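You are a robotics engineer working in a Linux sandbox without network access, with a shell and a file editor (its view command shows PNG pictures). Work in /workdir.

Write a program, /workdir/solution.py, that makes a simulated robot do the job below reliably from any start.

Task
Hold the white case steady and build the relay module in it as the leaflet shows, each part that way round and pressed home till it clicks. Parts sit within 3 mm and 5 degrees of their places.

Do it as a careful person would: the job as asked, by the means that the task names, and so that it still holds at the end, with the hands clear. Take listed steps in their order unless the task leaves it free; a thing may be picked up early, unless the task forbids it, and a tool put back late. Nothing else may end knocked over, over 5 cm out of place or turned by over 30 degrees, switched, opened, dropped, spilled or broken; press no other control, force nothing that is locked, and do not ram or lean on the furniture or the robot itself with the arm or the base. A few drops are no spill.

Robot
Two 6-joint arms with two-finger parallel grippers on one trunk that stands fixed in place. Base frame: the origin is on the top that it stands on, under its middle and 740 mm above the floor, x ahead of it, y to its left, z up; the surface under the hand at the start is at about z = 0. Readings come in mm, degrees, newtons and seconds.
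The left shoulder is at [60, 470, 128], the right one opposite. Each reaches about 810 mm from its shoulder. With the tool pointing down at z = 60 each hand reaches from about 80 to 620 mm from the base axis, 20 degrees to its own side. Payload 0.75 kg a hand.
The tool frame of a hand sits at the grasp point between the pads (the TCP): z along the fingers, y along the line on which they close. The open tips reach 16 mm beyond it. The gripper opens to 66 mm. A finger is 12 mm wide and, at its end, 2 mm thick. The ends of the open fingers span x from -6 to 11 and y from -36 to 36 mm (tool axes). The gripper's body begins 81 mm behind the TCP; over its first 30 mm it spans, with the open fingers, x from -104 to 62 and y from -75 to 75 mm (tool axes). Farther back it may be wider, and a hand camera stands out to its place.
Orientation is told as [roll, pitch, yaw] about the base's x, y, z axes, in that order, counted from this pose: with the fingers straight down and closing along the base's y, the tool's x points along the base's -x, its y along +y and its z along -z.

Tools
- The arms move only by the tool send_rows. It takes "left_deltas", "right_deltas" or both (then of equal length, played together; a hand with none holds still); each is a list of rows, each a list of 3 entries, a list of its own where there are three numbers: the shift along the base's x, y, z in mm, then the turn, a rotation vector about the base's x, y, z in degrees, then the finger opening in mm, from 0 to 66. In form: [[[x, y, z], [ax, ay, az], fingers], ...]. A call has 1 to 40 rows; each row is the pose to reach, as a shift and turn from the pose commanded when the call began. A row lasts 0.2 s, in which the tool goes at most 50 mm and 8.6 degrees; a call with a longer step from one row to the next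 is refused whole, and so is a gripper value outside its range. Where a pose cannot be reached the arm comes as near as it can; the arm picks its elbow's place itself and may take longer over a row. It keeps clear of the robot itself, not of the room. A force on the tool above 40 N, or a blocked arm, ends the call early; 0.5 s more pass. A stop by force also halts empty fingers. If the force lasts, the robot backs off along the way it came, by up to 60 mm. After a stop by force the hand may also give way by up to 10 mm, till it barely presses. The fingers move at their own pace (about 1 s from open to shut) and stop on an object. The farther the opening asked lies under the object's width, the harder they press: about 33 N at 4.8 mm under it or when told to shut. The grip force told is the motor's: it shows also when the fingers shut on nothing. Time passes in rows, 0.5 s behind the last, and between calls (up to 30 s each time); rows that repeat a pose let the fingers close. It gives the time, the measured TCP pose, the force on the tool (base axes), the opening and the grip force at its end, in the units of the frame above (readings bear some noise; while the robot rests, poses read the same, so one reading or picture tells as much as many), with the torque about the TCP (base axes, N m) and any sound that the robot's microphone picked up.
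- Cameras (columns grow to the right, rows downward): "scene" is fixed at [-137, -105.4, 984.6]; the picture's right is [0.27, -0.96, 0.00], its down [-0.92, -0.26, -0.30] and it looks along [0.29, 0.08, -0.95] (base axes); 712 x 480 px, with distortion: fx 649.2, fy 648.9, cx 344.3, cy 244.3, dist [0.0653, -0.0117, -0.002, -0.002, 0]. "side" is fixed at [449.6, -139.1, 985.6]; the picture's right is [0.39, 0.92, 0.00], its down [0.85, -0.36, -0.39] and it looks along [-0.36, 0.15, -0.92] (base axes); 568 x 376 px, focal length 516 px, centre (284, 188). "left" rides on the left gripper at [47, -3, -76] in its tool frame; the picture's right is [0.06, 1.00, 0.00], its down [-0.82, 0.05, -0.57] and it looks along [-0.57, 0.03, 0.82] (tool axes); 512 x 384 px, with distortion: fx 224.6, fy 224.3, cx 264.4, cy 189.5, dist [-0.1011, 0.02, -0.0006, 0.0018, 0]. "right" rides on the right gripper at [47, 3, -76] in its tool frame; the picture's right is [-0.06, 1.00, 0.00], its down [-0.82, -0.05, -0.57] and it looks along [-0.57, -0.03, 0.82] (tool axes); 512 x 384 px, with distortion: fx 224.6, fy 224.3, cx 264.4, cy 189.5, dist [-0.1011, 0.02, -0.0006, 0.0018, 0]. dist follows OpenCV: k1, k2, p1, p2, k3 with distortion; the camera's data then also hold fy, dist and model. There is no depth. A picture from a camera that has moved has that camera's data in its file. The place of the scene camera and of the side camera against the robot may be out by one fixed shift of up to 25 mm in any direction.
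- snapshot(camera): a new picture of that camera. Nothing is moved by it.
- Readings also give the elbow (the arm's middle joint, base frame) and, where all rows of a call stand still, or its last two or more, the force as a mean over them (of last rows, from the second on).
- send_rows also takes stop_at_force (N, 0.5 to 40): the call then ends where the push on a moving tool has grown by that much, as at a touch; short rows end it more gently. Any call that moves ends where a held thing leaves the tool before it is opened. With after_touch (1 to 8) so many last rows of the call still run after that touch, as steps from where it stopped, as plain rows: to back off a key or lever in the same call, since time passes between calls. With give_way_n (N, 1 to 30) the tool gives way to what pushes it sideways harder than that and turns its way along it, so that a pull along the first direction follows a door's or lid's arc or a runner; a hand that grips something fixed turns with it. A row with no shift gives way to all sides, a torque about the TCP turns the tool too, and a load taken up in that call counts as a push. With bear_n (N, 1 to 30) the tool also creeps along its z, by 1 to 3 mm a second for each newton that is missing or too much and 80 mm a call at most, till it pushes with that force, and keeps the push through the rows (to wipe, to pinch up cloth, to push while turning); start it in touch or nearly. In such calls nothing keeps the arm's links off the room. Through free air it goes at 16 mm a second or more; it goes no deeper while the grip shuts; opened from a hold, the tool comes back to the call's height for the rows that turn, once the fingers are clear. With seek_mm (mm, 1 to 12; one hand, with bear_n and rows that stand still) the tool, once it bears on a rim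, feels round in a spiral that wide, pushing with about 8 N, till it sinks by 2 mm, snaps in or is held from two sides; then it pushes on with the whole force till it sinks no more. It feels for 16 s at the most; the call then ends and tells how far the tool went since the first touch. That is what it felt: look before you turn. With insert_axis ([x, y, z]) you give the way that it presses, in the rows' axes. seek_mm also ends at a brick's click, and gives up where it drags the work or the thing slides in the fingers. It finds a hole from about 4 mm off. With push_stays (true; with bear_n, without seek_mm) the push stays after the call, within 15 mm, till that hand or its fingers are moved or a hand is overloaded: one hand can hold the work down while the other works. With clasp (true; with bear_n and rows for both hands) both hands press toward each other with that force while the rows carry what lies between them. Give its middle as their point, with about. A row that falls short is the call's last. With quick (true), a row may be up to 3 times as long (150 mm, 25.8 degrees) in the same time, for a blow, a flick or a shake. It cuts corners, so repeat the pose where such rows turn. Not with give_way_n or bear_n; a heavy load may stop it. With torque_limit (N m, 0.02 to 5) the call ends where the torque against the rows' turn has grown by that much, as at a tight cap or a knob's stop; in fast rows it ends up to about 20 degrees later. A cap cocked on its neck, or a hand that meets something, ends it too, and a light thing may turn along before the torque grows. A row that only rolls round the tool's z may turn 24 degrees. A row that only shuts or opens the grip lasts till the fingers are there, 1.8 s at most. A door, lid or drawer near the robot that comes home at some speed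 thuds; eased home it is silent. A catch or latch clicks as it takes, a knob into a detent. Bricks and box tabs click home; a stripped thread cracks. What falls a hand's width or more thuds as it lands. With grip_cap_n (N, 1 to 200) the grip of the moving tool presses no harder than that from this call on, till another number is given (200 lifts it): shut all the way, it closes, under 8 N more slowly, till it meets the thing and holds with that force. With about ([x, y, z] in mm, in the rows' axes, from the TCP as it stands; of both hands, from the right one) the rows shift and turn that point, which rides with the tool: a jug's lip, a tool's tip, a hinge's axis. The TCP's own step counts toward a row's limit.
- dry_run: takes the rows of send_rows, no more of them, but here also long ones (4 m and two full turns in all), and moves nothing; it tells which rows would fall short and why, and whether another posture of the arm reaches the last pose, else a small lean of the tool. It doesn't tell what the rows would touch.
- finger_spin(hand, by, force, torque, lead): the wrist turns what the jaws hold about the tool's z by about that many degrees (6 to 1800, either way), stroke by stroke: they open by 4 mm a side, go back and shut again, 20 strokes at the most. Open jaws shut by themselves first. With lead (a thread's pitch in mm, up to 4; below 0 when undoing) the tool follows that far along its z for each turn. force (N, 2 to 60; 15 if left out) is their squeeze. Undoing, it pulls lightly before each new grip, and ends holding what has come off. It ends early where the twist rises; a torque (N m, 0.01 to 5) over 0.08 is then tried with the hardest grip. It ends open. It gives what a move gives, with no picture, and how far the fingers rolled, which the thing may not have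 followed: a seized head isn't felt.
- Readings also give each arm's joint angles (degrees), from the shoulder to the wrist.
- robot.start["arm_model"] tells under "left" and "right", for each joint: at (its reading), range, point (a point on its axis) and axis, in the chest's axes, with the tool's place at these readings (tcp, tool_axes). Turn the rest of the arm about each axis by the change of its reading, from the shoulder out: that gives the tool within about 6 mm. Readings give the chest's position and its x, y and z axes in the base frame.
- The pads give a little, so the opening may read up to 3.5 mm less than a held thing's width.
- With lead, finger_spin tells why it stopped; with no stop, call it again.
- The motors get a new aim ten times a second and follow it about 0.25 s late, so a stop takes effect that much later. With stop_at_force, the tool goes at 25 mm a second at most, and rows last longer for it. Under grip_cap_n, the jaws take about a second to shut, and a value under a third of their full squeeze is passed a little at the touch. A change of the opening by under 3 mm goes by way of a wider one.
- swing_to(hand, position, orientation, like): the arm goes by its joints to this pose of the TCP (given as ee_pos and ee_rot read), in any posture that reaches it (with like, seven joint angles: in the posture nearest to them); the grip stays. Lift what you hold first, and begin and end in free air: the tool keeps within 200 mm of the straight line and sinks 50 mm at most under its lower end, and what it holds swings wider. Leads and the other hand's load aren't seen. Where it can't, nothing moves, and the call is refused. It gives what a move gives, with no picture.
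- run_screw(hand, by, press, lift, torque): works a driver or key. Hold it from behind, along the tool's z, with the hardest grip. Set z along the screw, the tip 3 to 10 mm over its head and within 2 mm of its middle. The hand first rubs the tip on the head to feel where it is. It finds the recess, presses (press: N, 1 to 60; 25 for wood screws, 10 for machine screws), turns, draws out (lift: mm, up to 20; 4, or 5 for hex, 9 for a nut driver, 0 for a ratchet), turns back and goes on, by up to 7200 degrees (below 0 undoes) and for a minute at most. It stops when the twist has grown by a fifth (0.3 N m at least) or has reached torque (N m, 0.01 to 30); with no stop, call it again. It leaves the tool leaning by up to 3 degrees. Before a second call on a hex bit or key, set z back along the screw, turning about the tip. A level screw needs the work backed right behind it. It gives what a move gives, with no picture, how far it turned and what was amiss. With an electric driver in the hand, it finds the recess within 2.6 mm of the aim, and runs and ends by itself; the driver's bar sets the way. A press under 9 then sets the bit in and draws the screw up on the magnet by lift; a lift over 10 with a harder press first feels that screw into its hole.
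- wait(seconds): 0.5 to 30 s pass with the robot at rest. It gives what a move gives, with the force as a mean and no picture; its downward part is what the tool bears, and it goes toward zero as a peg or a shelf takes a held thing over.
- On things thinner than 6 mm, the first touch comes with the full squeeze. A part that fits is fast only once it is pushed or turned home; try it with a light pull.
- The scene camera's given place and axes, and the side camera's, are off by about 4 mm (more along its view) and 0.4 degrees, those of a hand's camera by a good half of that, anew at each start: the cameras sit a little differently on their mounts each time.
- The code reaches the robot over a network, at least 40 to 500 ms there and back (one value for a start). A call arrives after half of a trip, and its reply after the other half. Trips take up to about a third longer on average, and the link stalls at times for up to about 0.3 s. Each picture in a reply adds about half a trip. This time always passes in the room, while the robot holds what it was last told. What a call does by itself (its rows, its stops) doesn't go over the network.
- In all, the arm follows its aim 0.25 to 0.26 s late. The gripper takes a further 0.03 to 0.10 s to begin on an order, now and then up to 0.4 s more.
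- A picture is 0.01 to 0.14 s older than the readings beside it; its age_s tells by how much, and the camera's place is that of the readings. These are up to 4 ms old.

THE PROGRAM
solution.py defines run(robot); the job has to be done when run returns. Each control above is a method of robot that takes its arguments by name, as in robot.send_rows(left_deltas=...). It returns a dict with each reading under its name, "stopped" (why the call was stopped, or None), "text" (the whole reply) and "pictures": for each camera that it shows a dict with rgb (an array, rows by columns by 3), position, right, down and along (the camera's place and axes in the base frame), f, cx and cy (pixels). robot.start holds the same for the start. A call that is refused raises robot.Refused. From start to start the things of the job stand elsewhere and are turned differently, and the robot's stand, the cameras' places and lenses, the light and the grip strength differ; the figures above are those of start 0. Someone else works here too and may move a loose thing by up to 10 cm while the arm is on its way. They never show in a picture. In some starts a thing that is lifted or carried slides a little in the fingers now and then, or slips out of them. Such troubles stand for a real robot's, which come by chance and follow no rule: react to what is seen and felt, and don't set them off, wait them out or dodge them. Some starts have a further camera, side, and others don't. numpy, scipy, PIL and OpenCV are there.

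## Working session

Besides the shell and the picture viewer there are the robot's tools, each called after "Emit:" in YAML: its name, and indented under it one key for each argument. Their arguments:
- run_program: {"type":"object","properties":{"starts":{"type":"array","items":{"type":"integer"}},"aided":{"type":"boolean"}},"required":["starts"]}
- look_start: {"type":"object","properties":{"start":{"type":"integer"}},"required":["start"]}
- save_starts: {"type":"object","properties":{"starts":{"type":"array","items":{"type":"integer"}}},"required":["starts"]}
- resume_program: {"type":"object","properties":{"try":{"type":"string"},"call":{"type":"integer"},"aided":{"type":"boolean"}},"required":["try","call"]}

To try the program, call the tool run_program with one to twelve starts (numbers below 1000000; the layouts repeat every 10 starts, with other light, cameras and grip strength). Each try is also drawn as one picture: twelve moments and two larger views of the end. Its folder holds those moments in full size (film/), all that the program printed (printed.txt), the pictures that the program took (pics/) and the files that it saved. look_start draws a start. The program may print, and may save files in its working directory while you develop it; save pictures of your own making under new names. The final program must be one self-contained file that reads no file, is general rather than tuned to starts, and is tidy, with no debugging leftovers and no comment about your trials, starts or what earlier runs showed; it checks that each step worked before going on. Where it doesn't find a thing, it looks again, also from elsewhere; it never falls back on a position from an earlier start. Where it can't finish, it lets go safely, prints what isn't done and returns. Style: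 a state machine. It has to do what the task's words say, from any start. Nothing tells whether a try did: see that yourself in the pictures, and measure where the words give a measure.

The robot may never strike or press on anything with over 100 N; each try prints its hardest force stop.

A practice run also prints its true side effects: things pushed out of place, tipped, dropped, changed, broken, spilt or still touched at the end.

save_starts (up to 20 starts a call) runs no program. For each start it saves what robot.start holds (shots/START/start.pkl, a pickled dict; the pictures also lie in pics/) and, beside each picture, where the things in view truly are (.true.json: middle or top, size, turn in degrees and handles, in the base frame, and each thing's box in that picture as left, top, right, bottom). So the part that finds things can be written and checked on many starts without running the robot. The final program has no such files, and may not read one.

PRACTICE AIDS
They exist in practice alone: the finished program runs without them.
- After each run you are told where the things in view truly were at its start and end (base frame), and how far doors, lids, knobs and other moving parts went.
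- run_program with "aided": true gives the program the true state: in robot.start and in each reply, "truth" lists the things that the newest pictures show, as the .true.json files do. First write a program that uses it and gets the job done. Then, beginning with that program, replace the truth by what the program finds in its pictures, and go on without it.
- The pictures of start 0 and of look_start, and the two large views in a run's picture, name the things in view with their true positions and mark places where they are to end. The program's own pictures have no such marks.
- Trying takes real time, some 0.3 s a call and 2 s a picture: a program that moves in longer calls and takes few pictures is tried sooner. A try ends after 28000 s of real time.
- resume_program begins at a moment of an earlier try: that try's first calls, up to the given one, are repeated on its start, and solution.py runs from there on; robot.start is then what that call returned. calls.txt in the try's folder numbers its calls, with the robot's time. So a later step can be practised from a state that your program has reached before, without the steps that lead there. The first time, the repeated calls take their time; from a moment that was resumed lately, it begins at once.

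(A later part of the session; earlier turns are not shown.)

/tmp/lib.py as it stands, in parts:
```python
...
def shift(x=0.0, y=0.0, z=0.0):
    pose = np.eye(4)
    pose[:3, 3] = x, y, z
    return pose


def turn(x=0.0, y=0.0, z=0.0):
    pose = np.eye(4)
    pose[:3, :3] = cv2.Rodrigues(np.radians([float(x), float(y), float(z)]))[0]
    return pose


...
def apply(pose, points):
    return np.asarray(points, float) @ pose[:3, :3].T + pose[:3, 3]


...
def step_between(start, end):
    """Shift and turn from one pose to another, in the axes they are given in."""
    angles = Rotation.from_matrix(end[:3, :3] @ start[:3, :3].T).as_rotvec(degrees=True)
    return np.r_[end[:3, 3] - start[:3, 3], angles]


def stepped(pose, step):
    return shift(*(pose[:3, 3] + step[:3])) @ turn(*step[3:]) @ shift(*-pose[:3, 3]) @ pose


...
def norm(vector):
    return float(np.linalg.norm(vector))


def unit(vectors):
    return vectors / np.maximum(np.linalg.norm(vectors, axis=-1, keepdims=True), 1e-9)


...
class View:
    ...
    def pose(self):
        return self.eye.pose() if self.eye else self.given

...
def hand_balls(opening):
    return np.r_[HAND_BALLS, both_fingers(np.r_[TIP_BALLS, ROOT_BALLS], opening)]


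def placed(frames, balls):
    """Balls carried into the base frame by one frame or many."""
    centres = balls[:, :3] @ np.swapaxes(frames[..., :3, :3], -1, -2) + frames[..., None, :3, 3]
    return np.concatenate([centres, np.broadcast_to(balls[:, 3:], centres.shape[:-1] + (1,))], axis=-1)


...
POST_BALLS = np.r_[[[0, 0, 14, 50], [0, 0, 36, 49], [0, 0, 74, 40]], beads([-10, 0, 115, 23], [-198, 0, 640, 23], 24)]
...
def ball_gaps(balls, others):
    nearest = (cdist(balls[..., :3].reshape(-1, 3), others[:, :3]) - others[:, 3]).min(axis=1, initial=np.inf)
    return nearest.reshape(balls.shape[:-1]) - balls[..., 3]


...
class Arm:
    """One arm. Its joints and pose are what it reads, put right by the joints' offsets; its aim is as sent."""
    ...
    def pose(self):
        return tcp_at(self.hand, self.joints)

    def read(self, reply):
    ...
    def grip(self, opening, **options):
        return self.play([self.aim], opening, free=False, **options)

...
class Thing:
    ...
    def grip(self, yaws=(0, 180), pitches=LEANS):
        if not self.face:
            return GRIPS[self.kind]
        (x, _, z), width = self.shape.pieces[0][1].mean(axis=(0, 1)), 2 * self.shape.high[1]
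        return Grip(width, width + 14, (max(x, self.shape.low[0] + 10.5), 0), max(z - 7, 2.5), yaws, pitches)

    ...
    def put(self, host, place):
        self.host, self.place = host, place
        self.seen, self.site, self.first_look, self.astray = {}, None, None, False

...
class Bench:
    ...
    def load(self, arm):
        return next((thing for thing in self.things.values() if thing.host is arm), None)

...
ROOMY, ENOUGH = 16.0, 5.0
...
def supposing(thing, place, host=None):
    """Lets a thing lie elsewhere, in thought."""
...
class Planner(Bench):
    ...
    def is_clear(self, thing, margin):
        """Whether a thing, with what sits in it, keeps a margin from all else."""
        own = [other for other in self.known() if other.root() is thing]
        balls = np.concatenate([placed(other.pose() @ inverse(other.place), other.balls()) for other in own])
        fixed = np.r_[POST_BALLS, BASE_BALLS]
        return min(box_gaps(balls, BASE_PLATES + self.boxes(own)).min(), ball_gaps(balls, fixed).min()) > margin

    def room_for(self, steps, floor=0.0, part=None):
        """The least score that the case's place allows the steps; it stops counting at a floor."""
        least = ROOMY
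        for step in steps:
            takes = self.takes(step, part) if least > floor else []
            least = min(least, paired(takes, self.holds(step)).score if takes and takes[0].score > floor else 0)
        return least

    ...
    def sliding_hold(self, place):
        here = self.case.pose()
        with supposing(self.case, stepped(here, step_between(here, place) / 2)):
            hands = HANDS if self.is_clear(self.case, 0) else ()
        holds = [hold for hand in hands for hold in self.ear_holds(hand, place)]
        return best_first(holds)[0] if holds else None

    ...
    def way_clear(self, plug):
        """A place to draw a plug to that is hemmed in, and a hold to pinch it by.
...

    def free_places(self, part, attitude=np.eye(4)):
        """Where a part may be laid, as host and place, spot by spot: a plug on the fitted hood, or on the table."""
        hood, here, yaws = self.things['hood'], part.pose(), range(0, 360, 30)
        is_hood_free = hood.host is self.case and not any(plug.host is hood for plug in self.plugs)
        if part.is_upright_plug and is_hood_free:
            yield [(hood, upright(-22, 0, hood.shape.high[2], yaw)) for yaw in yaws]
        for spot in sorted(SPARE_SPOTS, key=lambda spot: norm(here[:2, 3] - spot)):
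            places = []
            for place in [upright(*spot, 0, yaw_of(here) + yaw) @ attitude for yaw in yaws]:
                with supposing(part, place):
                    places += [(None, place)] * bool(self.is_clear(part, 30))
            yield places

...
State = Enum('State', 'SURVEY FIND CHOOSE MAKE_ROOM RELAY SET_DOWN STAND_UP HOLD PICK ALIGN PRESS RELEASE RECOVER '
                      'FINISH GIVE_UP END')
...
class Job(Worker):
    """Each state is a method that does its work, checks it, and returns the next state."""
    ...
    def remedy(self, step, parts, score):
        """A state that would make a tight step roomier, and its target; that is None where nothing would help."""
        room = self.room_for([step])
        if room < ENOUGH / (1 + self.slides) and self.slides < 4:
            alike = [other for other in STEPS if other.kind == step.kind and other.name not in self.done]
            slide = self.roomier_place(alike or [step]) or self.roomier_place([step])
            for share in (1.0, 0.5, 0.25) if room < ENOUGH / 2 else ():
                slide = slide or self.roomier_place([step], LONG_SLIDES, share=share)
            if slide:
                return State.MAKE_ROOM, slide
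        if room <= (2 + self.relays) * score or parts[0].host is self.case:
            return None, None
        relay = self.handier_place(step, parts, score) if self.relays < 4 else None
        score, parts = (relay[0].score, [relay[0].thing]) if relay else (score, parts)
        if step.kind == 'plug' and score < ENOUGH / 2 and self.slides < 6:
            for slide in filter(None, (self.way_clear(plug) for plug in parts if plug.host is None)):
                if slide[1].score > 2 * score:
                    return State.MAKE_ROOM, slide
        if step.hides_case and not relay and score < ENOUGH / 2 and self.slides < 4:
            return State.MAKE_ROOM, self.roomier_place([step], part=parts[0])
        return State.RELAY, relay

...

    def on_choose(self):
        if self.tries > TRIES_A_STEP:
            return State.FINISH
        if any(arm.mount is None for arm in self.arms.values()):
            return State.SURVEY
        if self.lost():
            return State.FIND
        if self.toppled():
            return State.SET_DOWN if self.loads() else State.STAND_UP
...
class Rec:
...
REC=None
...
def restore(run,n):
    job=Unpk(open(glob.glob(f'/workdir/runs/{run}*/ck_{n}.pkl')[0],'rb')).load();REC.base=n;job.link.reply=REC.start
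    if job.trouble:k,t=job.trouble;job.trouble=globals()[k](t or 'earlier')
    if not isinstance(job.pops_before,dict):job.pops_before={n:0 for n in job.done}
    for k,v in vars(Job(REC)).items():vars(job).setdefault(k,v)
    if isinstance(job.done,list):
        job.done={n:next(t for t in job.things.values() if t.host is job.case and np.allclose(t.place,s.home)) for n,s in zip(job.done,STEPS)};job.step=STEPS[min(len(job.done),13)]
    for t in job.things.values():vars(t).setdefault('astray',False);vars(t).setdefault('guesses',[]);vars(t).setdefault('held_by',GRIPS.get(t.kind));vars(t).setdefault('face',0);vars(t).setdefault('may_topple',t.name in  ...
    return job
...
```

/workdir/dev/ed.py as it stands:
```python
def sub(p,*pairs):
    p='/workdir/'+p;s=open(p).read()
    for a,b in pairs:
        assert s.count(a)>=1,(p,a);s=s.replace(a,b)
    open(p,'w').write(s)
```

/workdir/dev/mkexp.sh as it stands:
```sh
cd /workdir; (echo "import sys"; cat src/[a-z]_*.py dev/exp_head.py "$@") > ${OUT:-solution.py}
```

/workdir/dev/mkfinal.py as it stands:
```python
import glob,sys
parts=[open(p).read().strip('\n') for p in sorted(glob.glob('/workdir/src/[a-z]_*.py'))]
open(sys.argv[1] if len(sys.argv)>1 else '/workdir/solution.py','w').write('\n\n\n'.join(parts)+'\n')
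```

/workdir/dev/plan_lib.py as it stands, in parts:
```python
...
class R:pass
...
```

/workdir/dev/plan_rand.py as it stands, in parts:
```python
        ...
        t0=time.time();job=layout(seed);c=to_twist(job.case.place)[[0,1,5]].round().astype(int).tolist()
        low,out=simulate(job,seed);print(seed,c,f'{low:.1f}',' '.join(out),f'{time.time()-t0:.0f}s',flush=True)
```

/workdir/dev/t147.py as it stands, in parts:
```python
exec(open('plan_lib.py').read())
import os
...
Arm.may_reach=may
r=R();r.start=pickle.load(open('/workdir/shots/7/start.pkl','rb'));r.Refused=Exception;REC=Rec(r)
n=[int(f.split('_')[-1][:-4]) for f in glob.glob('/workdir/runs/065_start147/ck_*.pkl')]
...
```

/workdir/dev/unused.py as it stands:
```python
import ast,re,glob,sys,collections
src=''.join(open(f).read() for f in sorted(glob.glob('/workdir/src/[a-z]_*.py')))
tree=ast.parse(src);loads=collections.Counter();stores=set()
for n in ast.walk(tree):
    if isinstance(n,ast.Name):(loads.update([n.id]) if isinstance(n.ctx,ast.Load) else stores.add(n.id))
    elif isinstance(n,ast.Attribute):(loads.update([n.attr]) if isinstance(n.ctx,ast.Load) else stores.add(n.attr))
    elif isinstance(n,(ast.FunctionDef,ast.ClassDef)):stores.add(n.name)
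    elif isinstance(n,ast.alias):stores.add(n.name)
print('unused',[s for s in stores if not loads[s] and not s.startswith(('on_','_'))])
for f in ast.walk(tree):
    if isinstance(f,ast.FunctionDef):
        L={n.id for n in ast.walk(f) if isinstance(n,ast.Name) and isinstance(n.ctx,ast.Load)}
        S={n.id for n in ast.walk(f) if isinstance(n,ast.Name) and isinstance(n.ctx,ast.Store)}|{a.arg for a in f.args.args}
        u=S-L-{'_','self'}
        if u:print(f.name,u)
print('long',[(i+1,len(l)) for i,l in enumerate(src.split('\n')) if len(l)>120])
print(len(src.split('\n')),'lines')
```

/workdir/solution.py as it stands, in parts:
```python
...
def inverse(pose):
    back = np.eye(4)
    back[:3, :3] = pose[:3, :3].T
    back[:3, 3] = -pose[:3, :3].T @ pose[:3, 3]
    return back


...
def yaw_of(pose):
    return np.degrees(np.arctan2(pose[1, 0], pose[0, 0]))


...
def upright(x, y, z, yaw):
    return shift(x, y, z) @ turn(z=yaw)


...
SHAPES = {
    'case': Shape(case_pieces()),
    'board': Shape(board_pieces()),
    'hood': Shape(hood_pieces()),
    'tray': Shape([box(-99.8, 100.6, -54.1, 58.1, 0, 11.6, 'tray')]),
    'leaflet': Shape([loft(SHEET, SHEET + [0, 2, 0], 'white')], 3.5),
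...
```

```bash
cd /workdir; nproc; for d in runs/062_start14* runs/060_start12* runs/059_start11*; do echo $d $(stat -c %y $d/solution.py | cut -c12-19) $(ls -tr --time-style=full-iso -l $d/pics | sed -n 2p | cut -d' ' -f1- | grep -o '[0-9][0-9]:[0-9][0-9]:[0-9][0-9]' | head -1) $(stat -c %y $d/film.png | cut -c12-19) $(grep -o 'real [0-9]*s cpu [0-9]*s' $d/printed.txt); done
cd dev; python - <<'E'
from ed import sub
import os
os.chdir('/workdir')
sub('src/i_plan.py',("""    def free_places(self, part, attitude=np.eye(4)):
""","""    def way_aside(self, step, plug):
        \"\"\"A place for the case where it no longer hems a plug in, and a hold to slide it there.\"\"\"
        here = self.case.pose()
        away = unit((here - plug.pose())[:3, 3] * [1, 1, 0])
        for length, angle in itertools.product((15, 25, 40), (0, -40, 40)):
            place = shift(*apply(turn(z=angle), length * away)) @ here
            with supposing(self.case, place):
                is_roomy = self.is_clear(self.case, 10) and self.room_for([step]) > ENOUGH / 2
                onward = is_roomy and self.way_clear(plug)
            if onward and onward[1].score > ENOUGH and (hold := self.sliding_hold(place)):
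                return place, hold
        return None

    def free_places(self, part, attitude=np.eye(4)):
"""))
sub('src/k_job.py',("""            for slide in filter(None, (self.way_clear(plug) for plug in parts if plug.host is None)):
                if slide[1].score > 2 * score:
                    return State.MAKE_ROOM, slide
""","""            for plug in [plug for plug in parts if plug.host is None]:
                slide = self.way_clear(plug)
                if not slide or slide[1].score < ENOUGH:
                    slide = self.way_aside(step, plug) or slide
                if slide and slide[1].score > 2 * score:
                    return State.MAKE_ROOM, slide
"""))
E
cd /workdir; OUT=/tmp/lib.py sh dev/mkexp.sh; cd dev; cat > t147b.py <<'E'
exec(open('plan_lib.py').read())
def may(arm,pose,op):
    B=placed(pose,hand_balls(op));return ball_gaps(B,POST_BALLS[:2]).min()>LIM
Arm.may_reach=may;Job.clear_hands=lambda j:setattr(j,"hold",None)
r=R();r.start=pickle.load(open('/workdir/shots/7/start.pkl','rb'));r.Refused=Exception;REC=Rec(r)
LIM=8
dc=eval(sys.argv[1])
for dp in ((0,0),(3,-3),(6,0)):
    job=restore('065',24);plug=min(job.plugs,key=lambda p:norm(p.pose()[:2,3]))
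    job.berth=job.case.place.copy();job.case.place=stepped(job.berth,np.r_[dc[0],dc[1],0,0,0,dc[2]]);plug.place=shift(*dp,0)@plug.place;out=[];t0=time.time()
    for k in range(12):
        try:s=Job.__dict__['on_choose'].__closure__[0].cell_contents(job)
        except Trouble as t:out.append(str(t));break
        if s is State.MAKE_ROOM:
            place,h=job.target;job.slides+=1
            bad=h.thing is plug and ball_gaps(placed(plug.pose()@h.grasp,hand_balls(h.grip.opening)),POST_BALLS[:2]).min()<16
            out.append(f'ROOM {h.thing.name} {step_between(h.thing.place,place)[[0,1,5]].round()} {h.grip.opening} {h.score:.0f}'+' BLOCKED'*bool(bad))
            if bad:job.spurned.append(h.grasp)
            else:h.thing.place=place;job.last_place=None
        elif s is State.RELAY:
            p,h,pl=job.target;bad=ball_gaps(placed(plug.pose()@p.grasp,hand_balls(p.grip.opening)),POST_BALLS[:2]).min()<16;out.append(f'RELAY {p.hand} {p.score:.1f}'+' BLOCKED'*bool(bad))
            if bad:job.spurned.append(p.grasp)
            else:p.thing.put(h,pl);job.relays+=1
        else:out.append(f'{s.name} {job.plan.score:.0f}');break
    print(dc,dp,'|'.join(out),f'{time.time()-t0:.0f}s',flush=True)
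E
for c in "(-3,-9,-2)" "(-6,-14,-2)" "(-10,-20,-2)" "(0,0,0)"; do timeout 100 python t147b.py "$c" > /tmp/t147_$RANDOM.txt 2>&1 & done; wait; cat /tmp/t147_*.txt | cut -c1-330; rm /tmp/t147_*.txt
```

```text
2
runs/062_start140 14:21:34 00:00:00 00:00:00
runs/062_start141 14:21:52 00:00:00 00:00:00
runs/062_start142 14:20:50 00:00:00 00:00:00
runs/062_start143 14:21:00 00:00:00 00:00:00
runs/062_start144 14:20:59 00:00:00 00:00:00
runs/062_start145 14:20:53 00:00:00 00:00:00
runs/062_start146 14:21:27 00:00:00 00:00:00
runs/062_start147 14:21:33 00:00:00 00:00:00
runs/062_start148 14:21:29 00:00:00 00:00:00
runs/062_start149 14:21:54 00:00:00 00:00:00
runs/060_start121 13:03:57 00:00:00 00:00:00 real 2251s cpu 111s
runs/060_start122 13:04:15 00:00:00 00:00:00 real 1977s cpu 79s
runs/060_start123 13:03:59 00:00:00 00:00:00 real 2633s cpu 116s
runs/060_start125 13:03:56 00:00:00 00:00:00 real 1357s cpu 231s
runs/060_start126 13:04:19 00:00:00 00:00:00 real 2132s cpu 124s
runs/060_start127 13:04:16 00:00:00 00:00:00 real 1975s cpu 100s
runs/060_start128 13:03:55 00:00:00 00:00:00 real 2458s cpu 74s
runs/060_start129 13:04:14 00:00:00 00:00:00 real 2071s cpu 85s
runs/059_start110 11:53:06 00:00:00 00:00:00
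runs/059_start111 11:53:40 00:00:00 00:00:00
runs/059_start112 11:53:06 00:00:00 00:00:00
runs/059_start113 11:54:07 00:00:00 00:00:00
runs/059_start114 11:53:43 00:00:00 00:00:00
runs/059_start115 11:53:37 00:00:00 00:00:00
runs/059_start116 11:54:09 00:00:00 00:00:00
runs/059_start117 11:53:02 00:00:00 00:00:00
runs/059_start118 11:53:05 00:00:00 00:00:00
runs/059_start119 11:53:43 00:00:00 00:00:00
(-10, -20, -2) (0, 0) ROOM case [20. 15.  0.] 44 16|ROOM plug 3 [ 53. -38.   0.] 46 15|HOLD 5 3s
(-10, -20, -2) (3, -3) RELAY left 5.5 BLOCKED|ROOM plug 3 [ 16. -63.   0.] 38 8 BLOCKED|ROOM plug 3 [ 16. -63.   0.] 38 6 BLOCKED|ROOM case [19. 16.  0.] 44 16|RELAY left 6.1 BLOCKED|RELAY left 3.1 BLOCKED|ROOM plug 3 [ 53. -38.   0.] 46 15|HOLD 5 15s
(-10, -20, -2) (6, 0) RELAY left 5.8 BLOCKED|ROOM plug 3 [ 19. -62.   0.] 38 8 BLOCKED|ROOM plug 3 [ 19. -62.   0.] 38 7 BLOCKED|ROOM case [19. 16.  0.] 44 16|RELAY left 4.9 BLOCKED|RELAY left 2.7 BLOCKED|ROOM plug 3 [ 55. -35.   0.] 46 6|HOLD 5 11s
(-6, -14, -2) (0, 0) ROOM case [12.  9.  0.] 44 16|ROOM plug 3 [ 53. -38.   0.] 46 12|HOLD 5 2s
(-6, -14, -2) (3, -3) RELAY left 4.8 BLOCKED|ROOM plug 3 [ 16. -63.   0.] 38 8 BLOCKED|ROOM plug 3 [ 16. -63.   0.] 38 6 BLOCKED|ROOM case [11. 10.  0.] 44 16|RELAY left 5.7 BLOCKED|RELAY left 2.6 BLOCKED|ROOM plug 3 [ 53. -38.   0.] 46 14|HOLD 5 14s
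(-6, -14, -2) (6, 0) RELAY left 5.5 BLOCKED|ROOM plug 3 [ 19. -62.   0.] 38 8 BLOCKED|ROOM plug 3 [ 19. -62.   0.] 38 7 BLOCKED|ROOM case [19. 16.  0.] 44 16|RELAY left 7.0 BLOCKED|RELAY left 4.4 BLOCKED|RELAY left 2.7 BLOCKED|RELAY left 2.7 BLOCKED|ROOM plug 3 [ 55. -35.   0.] 46 15|HOLD 4 13s
(0, 0, 0) (0, 0) ROOM case [  0.   0. -10.] 44 9|ROOM plug 3 [ 53. -38.   0.] 46 15|HOLD 9 2s
(0, 0, 0) (3, -3) ROOM case [  0.   0. -10.] 44 9|RELAY left 6.7 BLOCKED|RELAY left 5.8 BLOCKED|RELAY left 3.5 BLOCKED|ROOM plug 3 [ 53. -38.   0.] 46 15|HOLD 10 8s
(0, 0, 0) (6, 0) ROOM case [  0.   0. -10.] 44 9|RELAY left 5.8 BLOCKED|RELAY left 5.4 BLOCKED|RELAY left 2.7 BLOCKED|ROOM plug 3 [ 55. -35.   0.] 46 9|HOLD 10 8s
(-3, -9, -2) (0, 0) ROOM case [12.  9.  0.] 44 16|ROOM plug 3 [ 53. -38.   0.] 46 15|HOLD 4 2s
(-3, -9, -2) (3, -3) RELAY left 4.3 BLOCKED|RELAY left 3.6 BLOCKED|ROOM plug 3 [ 53. -38.   0.] 38 8 BLOCKED|ROOM plug 3 [ 53. -38.   0.] 38 6 BLOCKED|ROOM case [11. 10.  0.] 44 16|RELAY left 4.9 BLOCKED|RELAY left 3.2 BLOCKED|ROOM plug 3 [ 53. -38.   0.] 46 15|HOLD 4 16s
(-3, -9, -2) (6, 0) RELAY left 5.0 BLOCKED|RELAY left 2.7 BLOCKED|RELAY left 2.6 BLOCKED|ROOM plug 3 [ 19. -62.   0.] 38 8 BLOCKED|ROOM plug 3 [ 19. -62.   0.] 38 7 BLOCKED|ROOM case [11. 10.  0.] 44 16|RELAY left 3.4 BLOCKED|ROOM plug 3 [ 55. -35.   0.] 46 13|HOLD 4 11s
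```

```bash
cd /workdir; python dev/unused.py; python dev/mkfinal.py; python -c "import solution; print(solution.run)"; awk 'length>120' solution.py | wc -l; diff old/final_15.py solution.py; cp solution.py old/final_16.py; cp -r src old/src_16
```

```text
unused ['numpy']
long []
2767 lines
<function run at 0x7efef5a89620>
0
2180a2181,2193
>     def way_aside(self, step, plug):
>         """A place for the case where it no longer hems a plug in, and a hold to slide it there."""
>         here = self.case.pose()
>         away = unit((here - plug.pose())[:3, 3] * [1, 1, 0])
>         for length, angle in itertools.product((15, 25, 40), (0, -40, 40)):
>             place = shift(*apply(turn(z=angle), length * away)) @ here
>             with supposing(self.case, place):
>                 is_roomy = self.is_clear(self.case, 10) and self.room_for([step]) > ENOUGH / 2
>                 onward = is_roomy and self.way_clear(plug)
>             if onward and onward[1].score > ENOUGH and (hold := self.sliding_hold(place)):
>                 return place, hold
>         return None
> 
2567,2568c2580,2584
<             for slide in filter(None, (self.way_clear(plug) for plug in parts if plug.host is None)):
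<                 if slide[1].score > 2 * score:
---
>             for plug in [plug for plug in parts if plug.host is None]:
>                 slide = self.way_clear(plug)
>                 if not slide or slide[1].score < ENOUGH:
>                     slide = self.way_aside(step, plug) or slide
>                 if slide and slide[1].score > 2 * score:
```

Emit:
run_program:
  starts: [157,167,151,153]
  aided: false

```text
start 157: the program ran to its end; ended at 1205 s after 1040 calls; force stops 0; side effects: none; picture: runs/066_start157/film.png
truly, at the start (base frame, mm): white module case middle [186.0, 52.0, 7.0], turned -104.0 degrees; green relay board middle [55.0, 269.0, 28.0], turned -105.0 degrees; orange relay middle [228.0, -158.0, 21.0], turned -93.0 degrees; blue relay middle [223.0, -254.0, 21.0], turned -93.0 degrees; blue relay middle [225.0, -206.0, 21.0], turned -93.0 degrees; orange relay middle [220.0, -302.0, 21.0], turned -93.0 degrees; silver converter module middle [166.0, -195.0, 20.0], turned -93.0 degrees; red radio module middle [168.0, -151.0, 22.0], turned -93.0 degrees; yellow fuse middle [164.0, -233.0, 19.0], turned -93.0 degrees; grey module hood middle [215.0, 304.0, 24.0], turned -112.0 degrees; black display middle [161.0, -293.0, 15.0], turned -93.0 degrees; green terminal plug middle [73.0, -49.0, 7.0], turned -82.0 degrees; green terminal plug middle [55.0, -133.0, 7.0], turned -63.0 degrees; green terminal plug middle [72.0, -283.0, 7.0], turned 78.0 degrees; green terminal plug middle [69.0, -201.0, 7.0], turned 122.0 degrees; leaflet middle [431.0, 11.0, 133.0], turned -105.0 degrees
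truly, at the end (base frame, mm): white module case middle [186.0, 48.0, 7.0], turned -106.0 degrees; green relay board middle [186.0, 48.0, 24.0], turned -106.0 degrees; orange relay middle [203.0, 108.0, 28.0], turned -106.0 degrees; blue relay middle [194.0, 76.0, 28.0], turned -105.0 degrees; blue relay middle [198.0, 92.0, 28.0], turned -106.0 degrees; orange relay middle [189.0, 59.0, 28.0], turned -105.0 degrees; silver converter module middle [179.0, 21.0, 27.0], turned -106.0 degrees; red radio module middle [173.0, 3.0, 29.0], turned -105.0 degrees; yellow fuse middle [169.0, -13.0, 26.0], turned -106.0 degrees; grey module hood middle [186.0, 48.0, 34.0], turned -106.0 degrees; black display middle [176.0, 13.0, 61.0], turned -106.0 degrees; green terminal plug middle [241.0, 70.0, 22.0], turned 74.0 degrees; green terminal plug middle [149.0, 96.0, 22.0], turned -105.0 degrees; green terminal plug middle [130.0, 26.0, 22.0], turned -105.0 degrees; green terminal plug middle [222.0, 0.0, 22.0], turned 74.0 degrees; parts holder middle [196.0, -229.0, 6.0], turned -94.0 degrees
ALIGN: the orange relay 2 would not line up
The module is built.

start 167: the program ran to its end; ended at 1183 s after 1149 calls; force stops 0; side effects: none; picture: runs/066_start167/film.png
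truly, at the start (base frame, mm): white module case middle [186.0, 52.0, 7.0], turned -104.0 degrees; green relay board middle [55.0, 269.0, 28.0], turned -105.0 degrees; orange relay middle [228.0, -158.0, 21.0], turned -93.0 degrees; blue relay middle [223.0, -254.0, 21.0], turned -93.0 degrees; blue relay middle [225.0, -206.0, 21.0], turned -93.0 degrees; orange relay middle [220.0, -302.0, 21.0], turned -93.0 degrees; silver converter module middle [166.0, -195.0, 20.0], turned -93.0 degrees; red radio module middle [168.0, -151.0, 22.0], turned -93.0 degrees; yellow fuse middle [164.0, -233.0, 19.0], turned -93.0 degrees; grey module hood middle [215.0, 304.0, 24.0], turned -112.0 degrees; black display middle [161.0, -293.0, 15.0], turned -93.0 degrees; green terminal plug middle [73.0, -49.0, 7.0], turned -82.0 degrees; green terminal plug middle [55.0, -133.0, 7.0], turned -63.0 degrees; green terminal plug middle [72.0, -283.0, 7.0], turned 78.0 degrees; green terminal plug middle [69.0, -201.0, 7.0], turned 122.0 degrees; leaflet middle [431.0, 11.0, 133.0], turned -105.0 degrees
truly, at the end (base frame, mm): white module case middle [190.0, 50.0, 7.0], turned -115.0 degrees; green relay board middle [190.0, 50.0, 24.0], turned -115.0 degrees; orange relay middle [217.0, 107.0, 28.0], turned -115.0 degrees; blue relay middle [203.0, 76.0, 28.0], turned -115.0 degrees; blue relay middle [210.0, 91.0, 28.0], turned -115.0 degrees; orange relay middle [195.0, 61.0, 28.0], turned -115.0 degrees; silver converter module middle [179.0, 25.0, 27.0], turned -115.0 degrees; red radio module middle [171.0, 8.0, 30.0], turned -115.0 degrees; yellow fuse middle [164.0, -7.0, 26.0], turned -115.0 degrees; grey module hood middle [190.0, 50.0, 34.0], turned -115.0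 degrees; black display middle [175.0, 17.0, 61.0], turned -115.0 degrees; green terminal plug middle [131.0, 38.0, 22.0], turned -114.0 degrees; green terminal plug middle [218.0, -3.0, 22.0], turned 65.0 degrees; green terminal plug middle [249.0, 62.0, 22.0], turned 65.0 degrees; green terminal plug middle [162.0, 103.0, 22.0], turned -116.0 degrees; parts holder middle [198.0, -228.0, 6.0], turned -93.0 degrees
The module is built.

start 151: the program ran to its end; ended at 1085 s after 795 calls; force stops 0; side effects: none; picture: runs/066_start151/film.png
truly, at the start (base frame, mm): white module case middle [111.0, 19.0, 7.0], turned -93.0 degrees; green relay board middle [9.0, 252.0, 28.0], turned -63.0 degrees; orange relay middle [268.0, -165.0, 21.0], turned -114.0 degrees; blue relay middle [230.0, -253.0, 21.0], turned -114.0 degrees; blue relay middle [249.0, -209.0, 21.0], turned -114.0 degrees; orange relay middle [210.0, -297.0, 21.0], turned -114.0 degrees; silver converter module middle [197.0, -178.0, 20.0], turned -114.0 degrees; red radio module middle [215.0, -138.0, 22.0], turned -114.0 degrees; yellow fuse middle [182.0, -213.0, 19.0], turned -114.0 degrees; grey module hood middle [244.0, 174.0, 24.0], turned -58.0 degrees; black display middle [158.0, -268.0, 15.0], turned -114.0 degrees; green terminal plug middle [90.0, -140.0, 7.0], turned -64.0 degrees; green terminal plug middle [62.0, -232.0, 7.0], turned -96.0 degrees; green terminal plug middle [-9.0, -142.0, 7.0], turned 118.0 degrees; green terminal plug middle [65.0, -286.0, 7.0], turned 66.0 degrees; carton of rail clips middle [520.0, 455.0, 28.0], turned -86.0 degrees
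truly, at the end (base frame, mm): white module case middle [142.0, 0.0, 7.0], turned -93.0 degrees; green relay board middle [142.0, 0.0, 24.0], turned -92.0 degrees; orange relay middle [145.0, 63.0, 28.0], turned -92.0 degrees; blue relay middle [143.0, 29.0, 29.0], turned -92.0 degrees; blue relay middle [144.0, 46.0, 28.0], turned -93.0 degrees; orange relay middle [142.0, 12.0, 28.0], turned -92.0 degrees; silver converter module middle [141.0, -27.0, 27.0], turned -92.0 degrees; red radio module middle [140.0, -46.0, 29.0], turned -93.0 degrees; yellow fuse middle [139.0, -63.0, 26.0], turned -93.0 degrees; grey module hood middle [142.0, 0.0, 34.0], turned -92.0 degrees; black display middle [141.0, -36.0, 61.0], turned -92.0 degrees; green terminal plug middle [96.0, 38.0, 22.0], turned -94.0 degrees; green terminal plug middle [189.0, -38.0, 22.0], turned 87.0 degrees; green terminal plug middle [93.0, -33.0, 22.0], turned -92.0 degrees; green terminal plug middle [191.0, 34.0, 22.0], turned 88.0 degrees; parts holder middle [210.0, -219.0, 6.0], turned -114.0 degrees
The module is built.

start 153: the program ran to its end; ended at 1249 s after 1140 calls; force stops 0; side effects: none; picture: runs/066_start153/film.png
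truly, at the start (base frame, mm): white module case middle [194.0, 22.0, 7.0], turned -101.0 degrees; green relay board middle [45.0, 249.0, 28.0], turned -95.0 degrees; orange relay middle [247.0, -148.0, 21.0], turned -68.0 degrees; blue relay middle [282.0, -238.0, 21.0], turned -68.0 degrees; blue relay middle [264.0, -193.0, 21.0], turned -68.0 degrees; orange relay middle [300.0, -282.0, 21.0], turned -68.0 degrees; silver converter module middle [206.0, -208.0, 20.0], turned -68.0 degrees; red radio module middle [189.0, -167.0, 22.0], turned -68.0 degrees; yellow fuse middle [220.0, -243.0, 19.0], turned -68.0 degrees; grey module hood middle [197.0, 290.0, 24.0], turned -122.0 degrees; black display middle [242.0, -299.0, 15.0], turned -68.0 degrees; green terminal plug middle [96.0, -48.0, 7.0], turned -71.0 degrees; green terminal plug middle [64.0, -191.0, 7.0], turned -108.0 degrees; green terminal plug middle [26.0, -252.0, 7.0], turned 74.0 degrees; green terminal plug middle [122.0, -367.0, 7.0], turned 80.0 degrees; leaflet middle [491.0, 94.0, 133.0], turned -93.0 degrees
truly, at the end (base frame, mm): white module case middle [187.0, 21.0, 7.0], turned -109.0 degrees; green relay board middle [187.0, 21.0, 24.0], turned -109.0 degrees; orange relay middle [208.0, 80.0, 28.0], turned -110.0 degrees; blue relay middle [197.0, 48.0, 28.0], turned -109.0 degrees; blue relay middle [202.0, 64.0, 28.0], turned -110.0 degrees; orange relay middle [191.0, 32.0, 28.0], turned -109.0 degrees; silver converter module middle [178.0, -4.0, 27.0], turned -109.0 degrees; red radio module middle [171.0, -23.0, 29.0], turned -109.0 degrees; yellow fuse middle [166.0, -39.0, 26.0], turned -109.0 degrees; grey module hood middle [187.0, 21.0, 34.0], turned -110.0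 degrees; black display middle [174.0, -13.0, 61.0], turned -109.0 degrees; green terminal plug middle [130.0, 3.0, 22.0], turned -109.0 degrees; green terminal plug middle [154.0, 71.0, 22.0], turned -109.0 degrees; green terminal plug middle [219.0, -29.0, 22.0], turned 71.0 degrees; green terminal plug middle [244.0, 39.0, 22.0], turned 71.0 degrees; parts holder middle [246.0, -226.0, 6.0], turned -69.0 degrees
RELAY: the plug 1 has moved
The module is built.
```

```bash
cd /workdir; cmp solution.py runs/066_start157/solution.py && echo "solution.py is the file just tried"; grep -n -i "truth\|imwrite\|pickle\|open(\|start [0-9]\|trial\|debug" solution.py | head; cat > /tmp/m.py <<'E'
import numpy as np
# name: x, y, z, yaw (true end values reported by the runs); the case comes first
R={
144:dict(case=(187,9,7,-75),board=(187,9,24,-75),o1=(171,69,29,-75),b1=(175,53,29,-75),b2=(180,36,29,-75),o2=(184,20,29,-75),conv=(195,-17,27,-75),radio=(199,-36,29,-75),fuse=(204,-52,27,-75),hood=(187,9,34,-75),disp=(197,-26,61,-75),p1=(224,56,22,105),p2=(132,31,22,-75),p3=(151,-39,22,-74),p4=(243,-14,22,104)),
145:dict(case=(158,47,7,-109),board=(158,47,24,-109),o1=(179,107,28,-109),b1=(174,90,28,-109),b2=(167,74,28,-109),o2=(162,58,28,-109),conv=(150,21,27,-109),radio=(143,4,29,-109),fuse=(138,-13,26,-109),hood=(158,47,34,-109),disp=(147,13,61,-109),p1=(102,29,22,-109),p2=(192,-2,22,71),p3=(215,65,22,71),p4=(125,97,22,-109)),
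146:dict(case=(178,-13,7,-79),board=(178,-13,24,-79),hood=(178,-13,34,-79),disp=(185,-48,61,-79),p1=(232,-40,22,101),p2=(138,-57,22,-79),p3=(219,32,22,101),p4=(125,14,22,-80)),
148:dict(case=(190,5,7,-103),board=(190,5,24,-103),o1=(204,67,28,-103),b1=(200,50,29,-103),b2=(197,34,29,-103),o2=(193,17,28,-103),conv=(184,-21,27,-103),radio=(180,-40,29,-102),fuse=(176,-56,27,-102),hood=(190,5,34,-103),disp=(182,-30,61,-103),p1=(229,-41,22,77),p2=(152,51,22,-103),p3=(136,-19,22,-102),p4=(245,30,22,78)),
149:dict(case=(166,9,7,-110),board=(166,9,24,-110),o1=(188,68,28,-110),b1=(182,52,28,-111),b2=(176,36,28,-110),o2=(170,20,28,-110),conv=(156,-17,27,-110),radio=(150,-35,29,-110),fuse=(144,-51,26,-110),hood=(166,9,34,-110),disp=(153,-25,61,-110),p1=(134,59,22,-110),p2=(223,26,22,70),p3=(109,-8,22,-110),p4=(198,-42,22,70)),
157:dict(case=(186,48,7,-106),board=(186,48,24,-106),o1=(203,108,28,-106),b1=(198,92,28,-106),b2=(194,76,28,-105),o2=(189,59,28,-105),conv=(179,21,27,-106),radio=(173,3,29,-105),fuse=(169,-13,26,-106),hood=(186,48,34,-106),disp=(176,13,61,-106),p1=(241,70,22,74),p2=(149,96,22,-105),p3=(130,26,22,-105),p4=(222,0,22,74)),
167:dict(case=(190,50,7,-115),board=(190,50,24,-115),o1=(217,107,28,-115),b1=(210,91,28,-115),b2=(203,76,28,-115),o2=(195,61,28,-115),conv=(179,25,27,-115),radio=(171,8,30,-115),fuse=(164,-7,26,-115),hood=(190,50,34,-115),disp=(175,17,61,-115),p1=(131,38,22,-114),p2=(218,-3,22,65),p3=(249,62,22,65),p4=(162,103,22,-116)),
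151:dict(case=(142,0,7,-93),board=(142,0,24,-92),o1=(145,63,28,-92),b1=(144,46,28,-93),b2=(143,29,29,-92),o2=(142,12,28,-92),conv=(141,-27,27,-92),radio=(140,-46,29,-93),fuse=(139,-63,26,-93),hood=(142,0,34,-92),disp=(141,-36,61,-92),p1=(96,38,22,-94),p2=(189,-38,22,87),p3=(93,-33,22,-92),p4=(191,34,22,88)),
153:dict(case=(187,21,7,-109),board=(187,21,24,-109),o1=(208,80,28,-110),b1=(202,64,28,-110),b2=(197,48,28,-109),o2=(191,32,28,-109),conv=(178,-4,27,-109),radio=(171,-23,29,-109),fuse=(166,-39,26,-109),hood=(187,21,34,-110),disp=(174,-13,61,-109),p1=(130,3,22,-109),p2=(154,71,22,-109),p3=(219,-29,22,71),p4=(244,39,22,71))}
import sys;sys.path.insert(0,'/workdir');import solution as S
homes=[(s.name,s.kind,S.apply(s.home,S.SHAPES[s.kind].middle),S.yaw_of(s.home)) for s in S.STEPS]
kind=dict(board='board',o='orange',b='blue',conv='converter',radio='radio',fuse='fuse',hood='hood',disp='display',p='plug')
for st,d in R.items():
    c=d.pop('case');inv=S.inverse(S.upright(c[0],c[1],0,c[3]));w=(0,'');a=0
    for n,(x,y,z,t) in d.items():
        p=S.apply(inv,[x,y,z]);h=min((h for h in homes if h[1]==kind[n.rstrip('1234')]),key=lambda h:np.linalg.norm((h[2]-p)[:2]))
        w=max(w,(round(float(np.linalg.norm((h[2]-p)[:2])),1),n));a=max(a,abs((t-c[3]-h[3]+180)%360-180))
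    print(st,'worst offset in plan',w,'worst angle',round(a,1))
E
python /tmp/m.py
```

```text
solution.py is the file just tried
531:        trials = np.r_[best, best[random.integers(len(best), size=count)]
535:        columns = np.clip(np.rint(slopes @ trials.T).astype(int) + edges.reach + 1, 0, field.shape[1] - 1)
536:        score = soft[rows, columns].sum(axis=0) / worth.sum() - 0.004 * ((trials / doubt) ** 2).sum(axis=1)
537:        best, scale = trials[np.argsort(-score)[:12]], scale * 0.35
144 worst offset in plan (1.1, 'p4') worst angle 1.0
145 worst offset in plan (1.1, 'p2') worst angle 0
146 worst offset in plan (1.5, 'p3') worst angle 1.0
148 worst offset in plan (1.0, 'p4') worst angle 1.0
149 worst offset in plan (1.0, 'p4') worst angle 1.0
157 worst offset in plan (1.5, 'p2') worst angle 1.0
167 worst offset in plan (1.1, 'p3') worst angle 1.0
151 worst offset in plan (1.7, 'p2') worst angle 1.0
153 worst offset in plan (1.3, 'disp') worst angle 1.0
```

View /workdir/runs/066_start167/film.png

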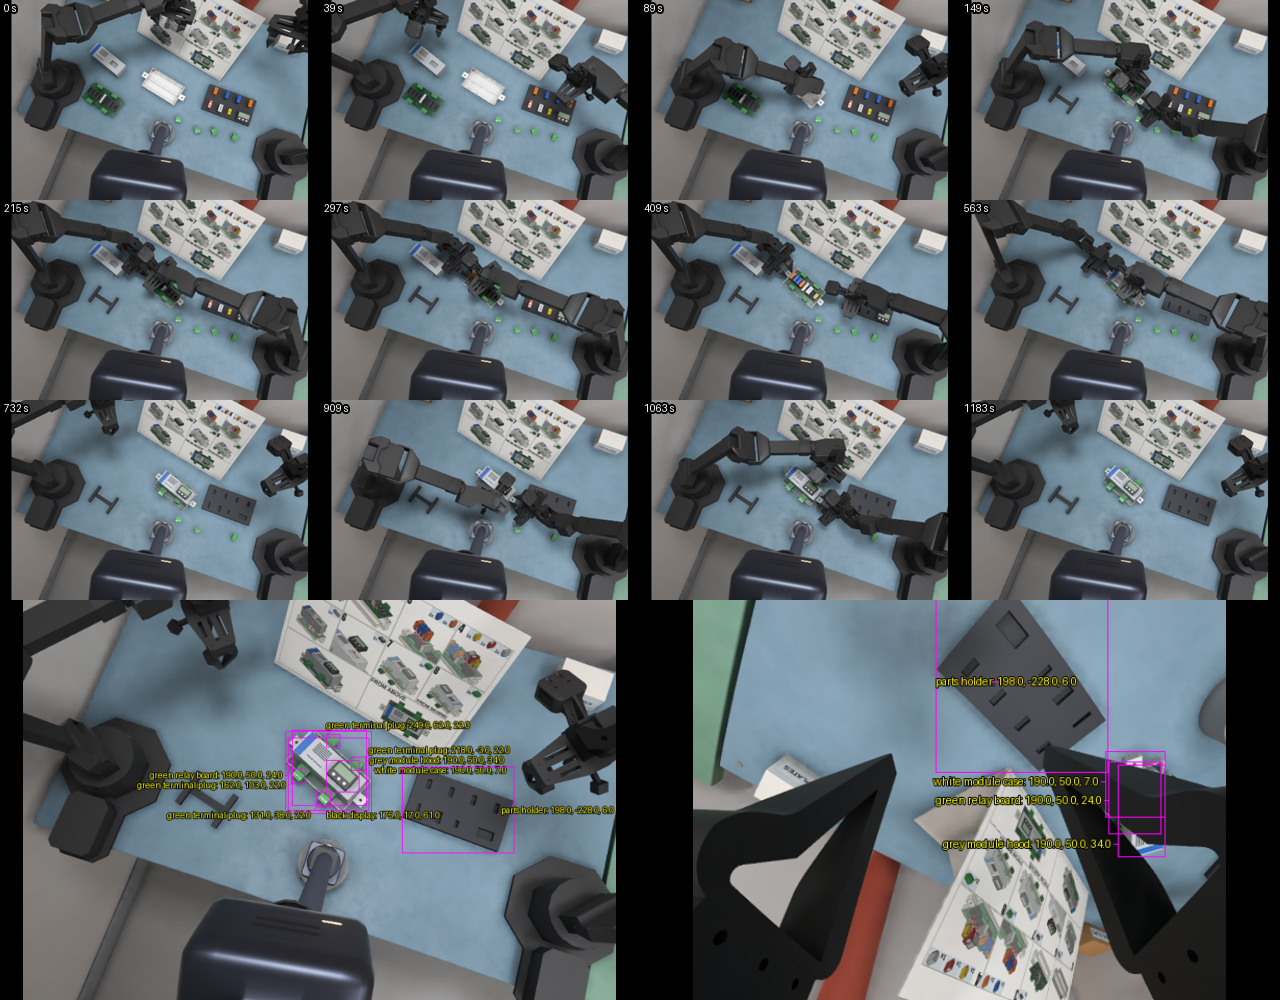

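View /workdir/runs/062_start146/film.png

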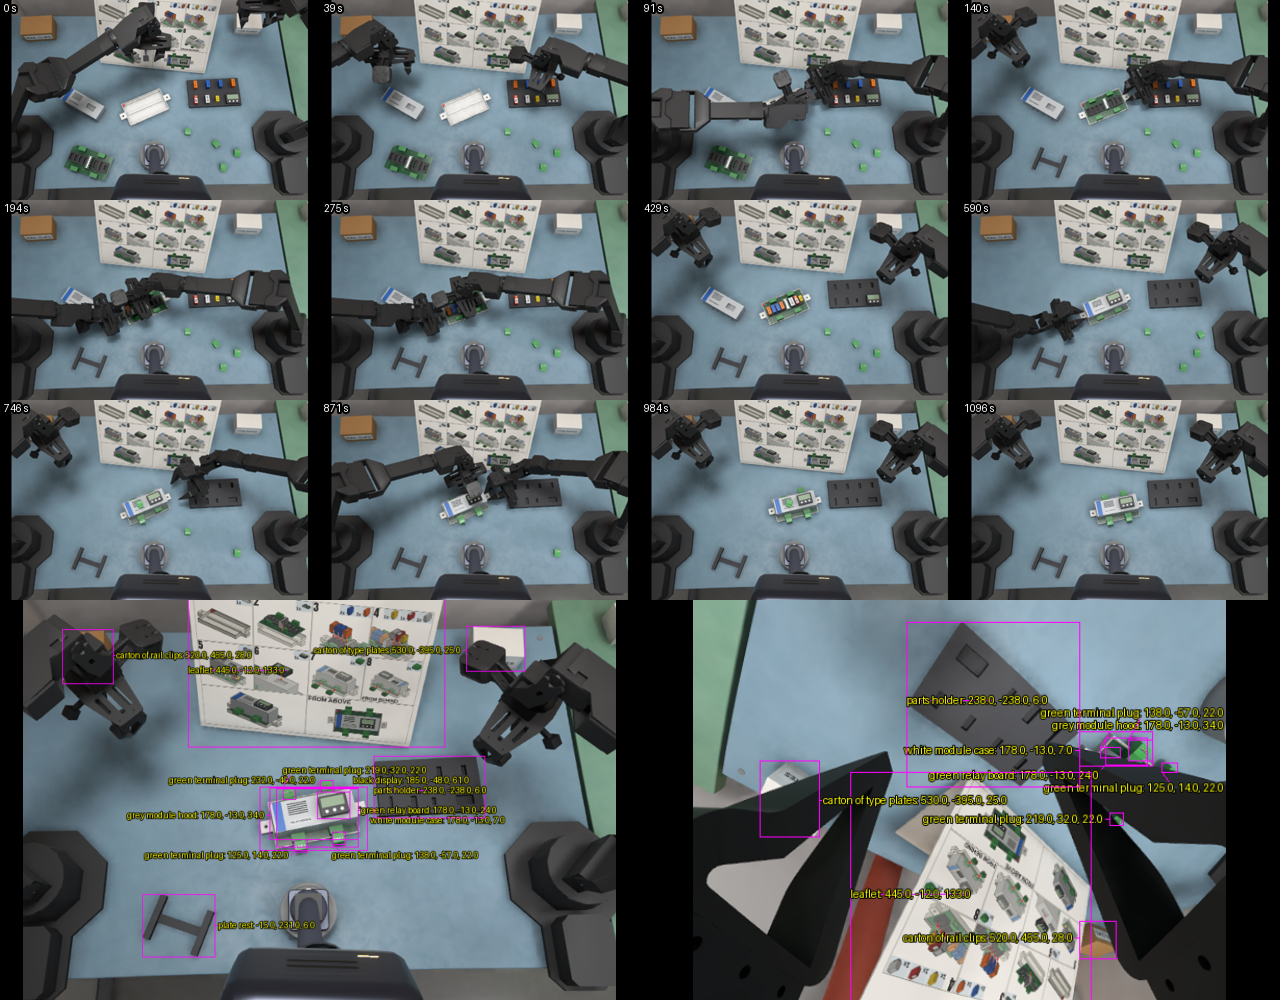

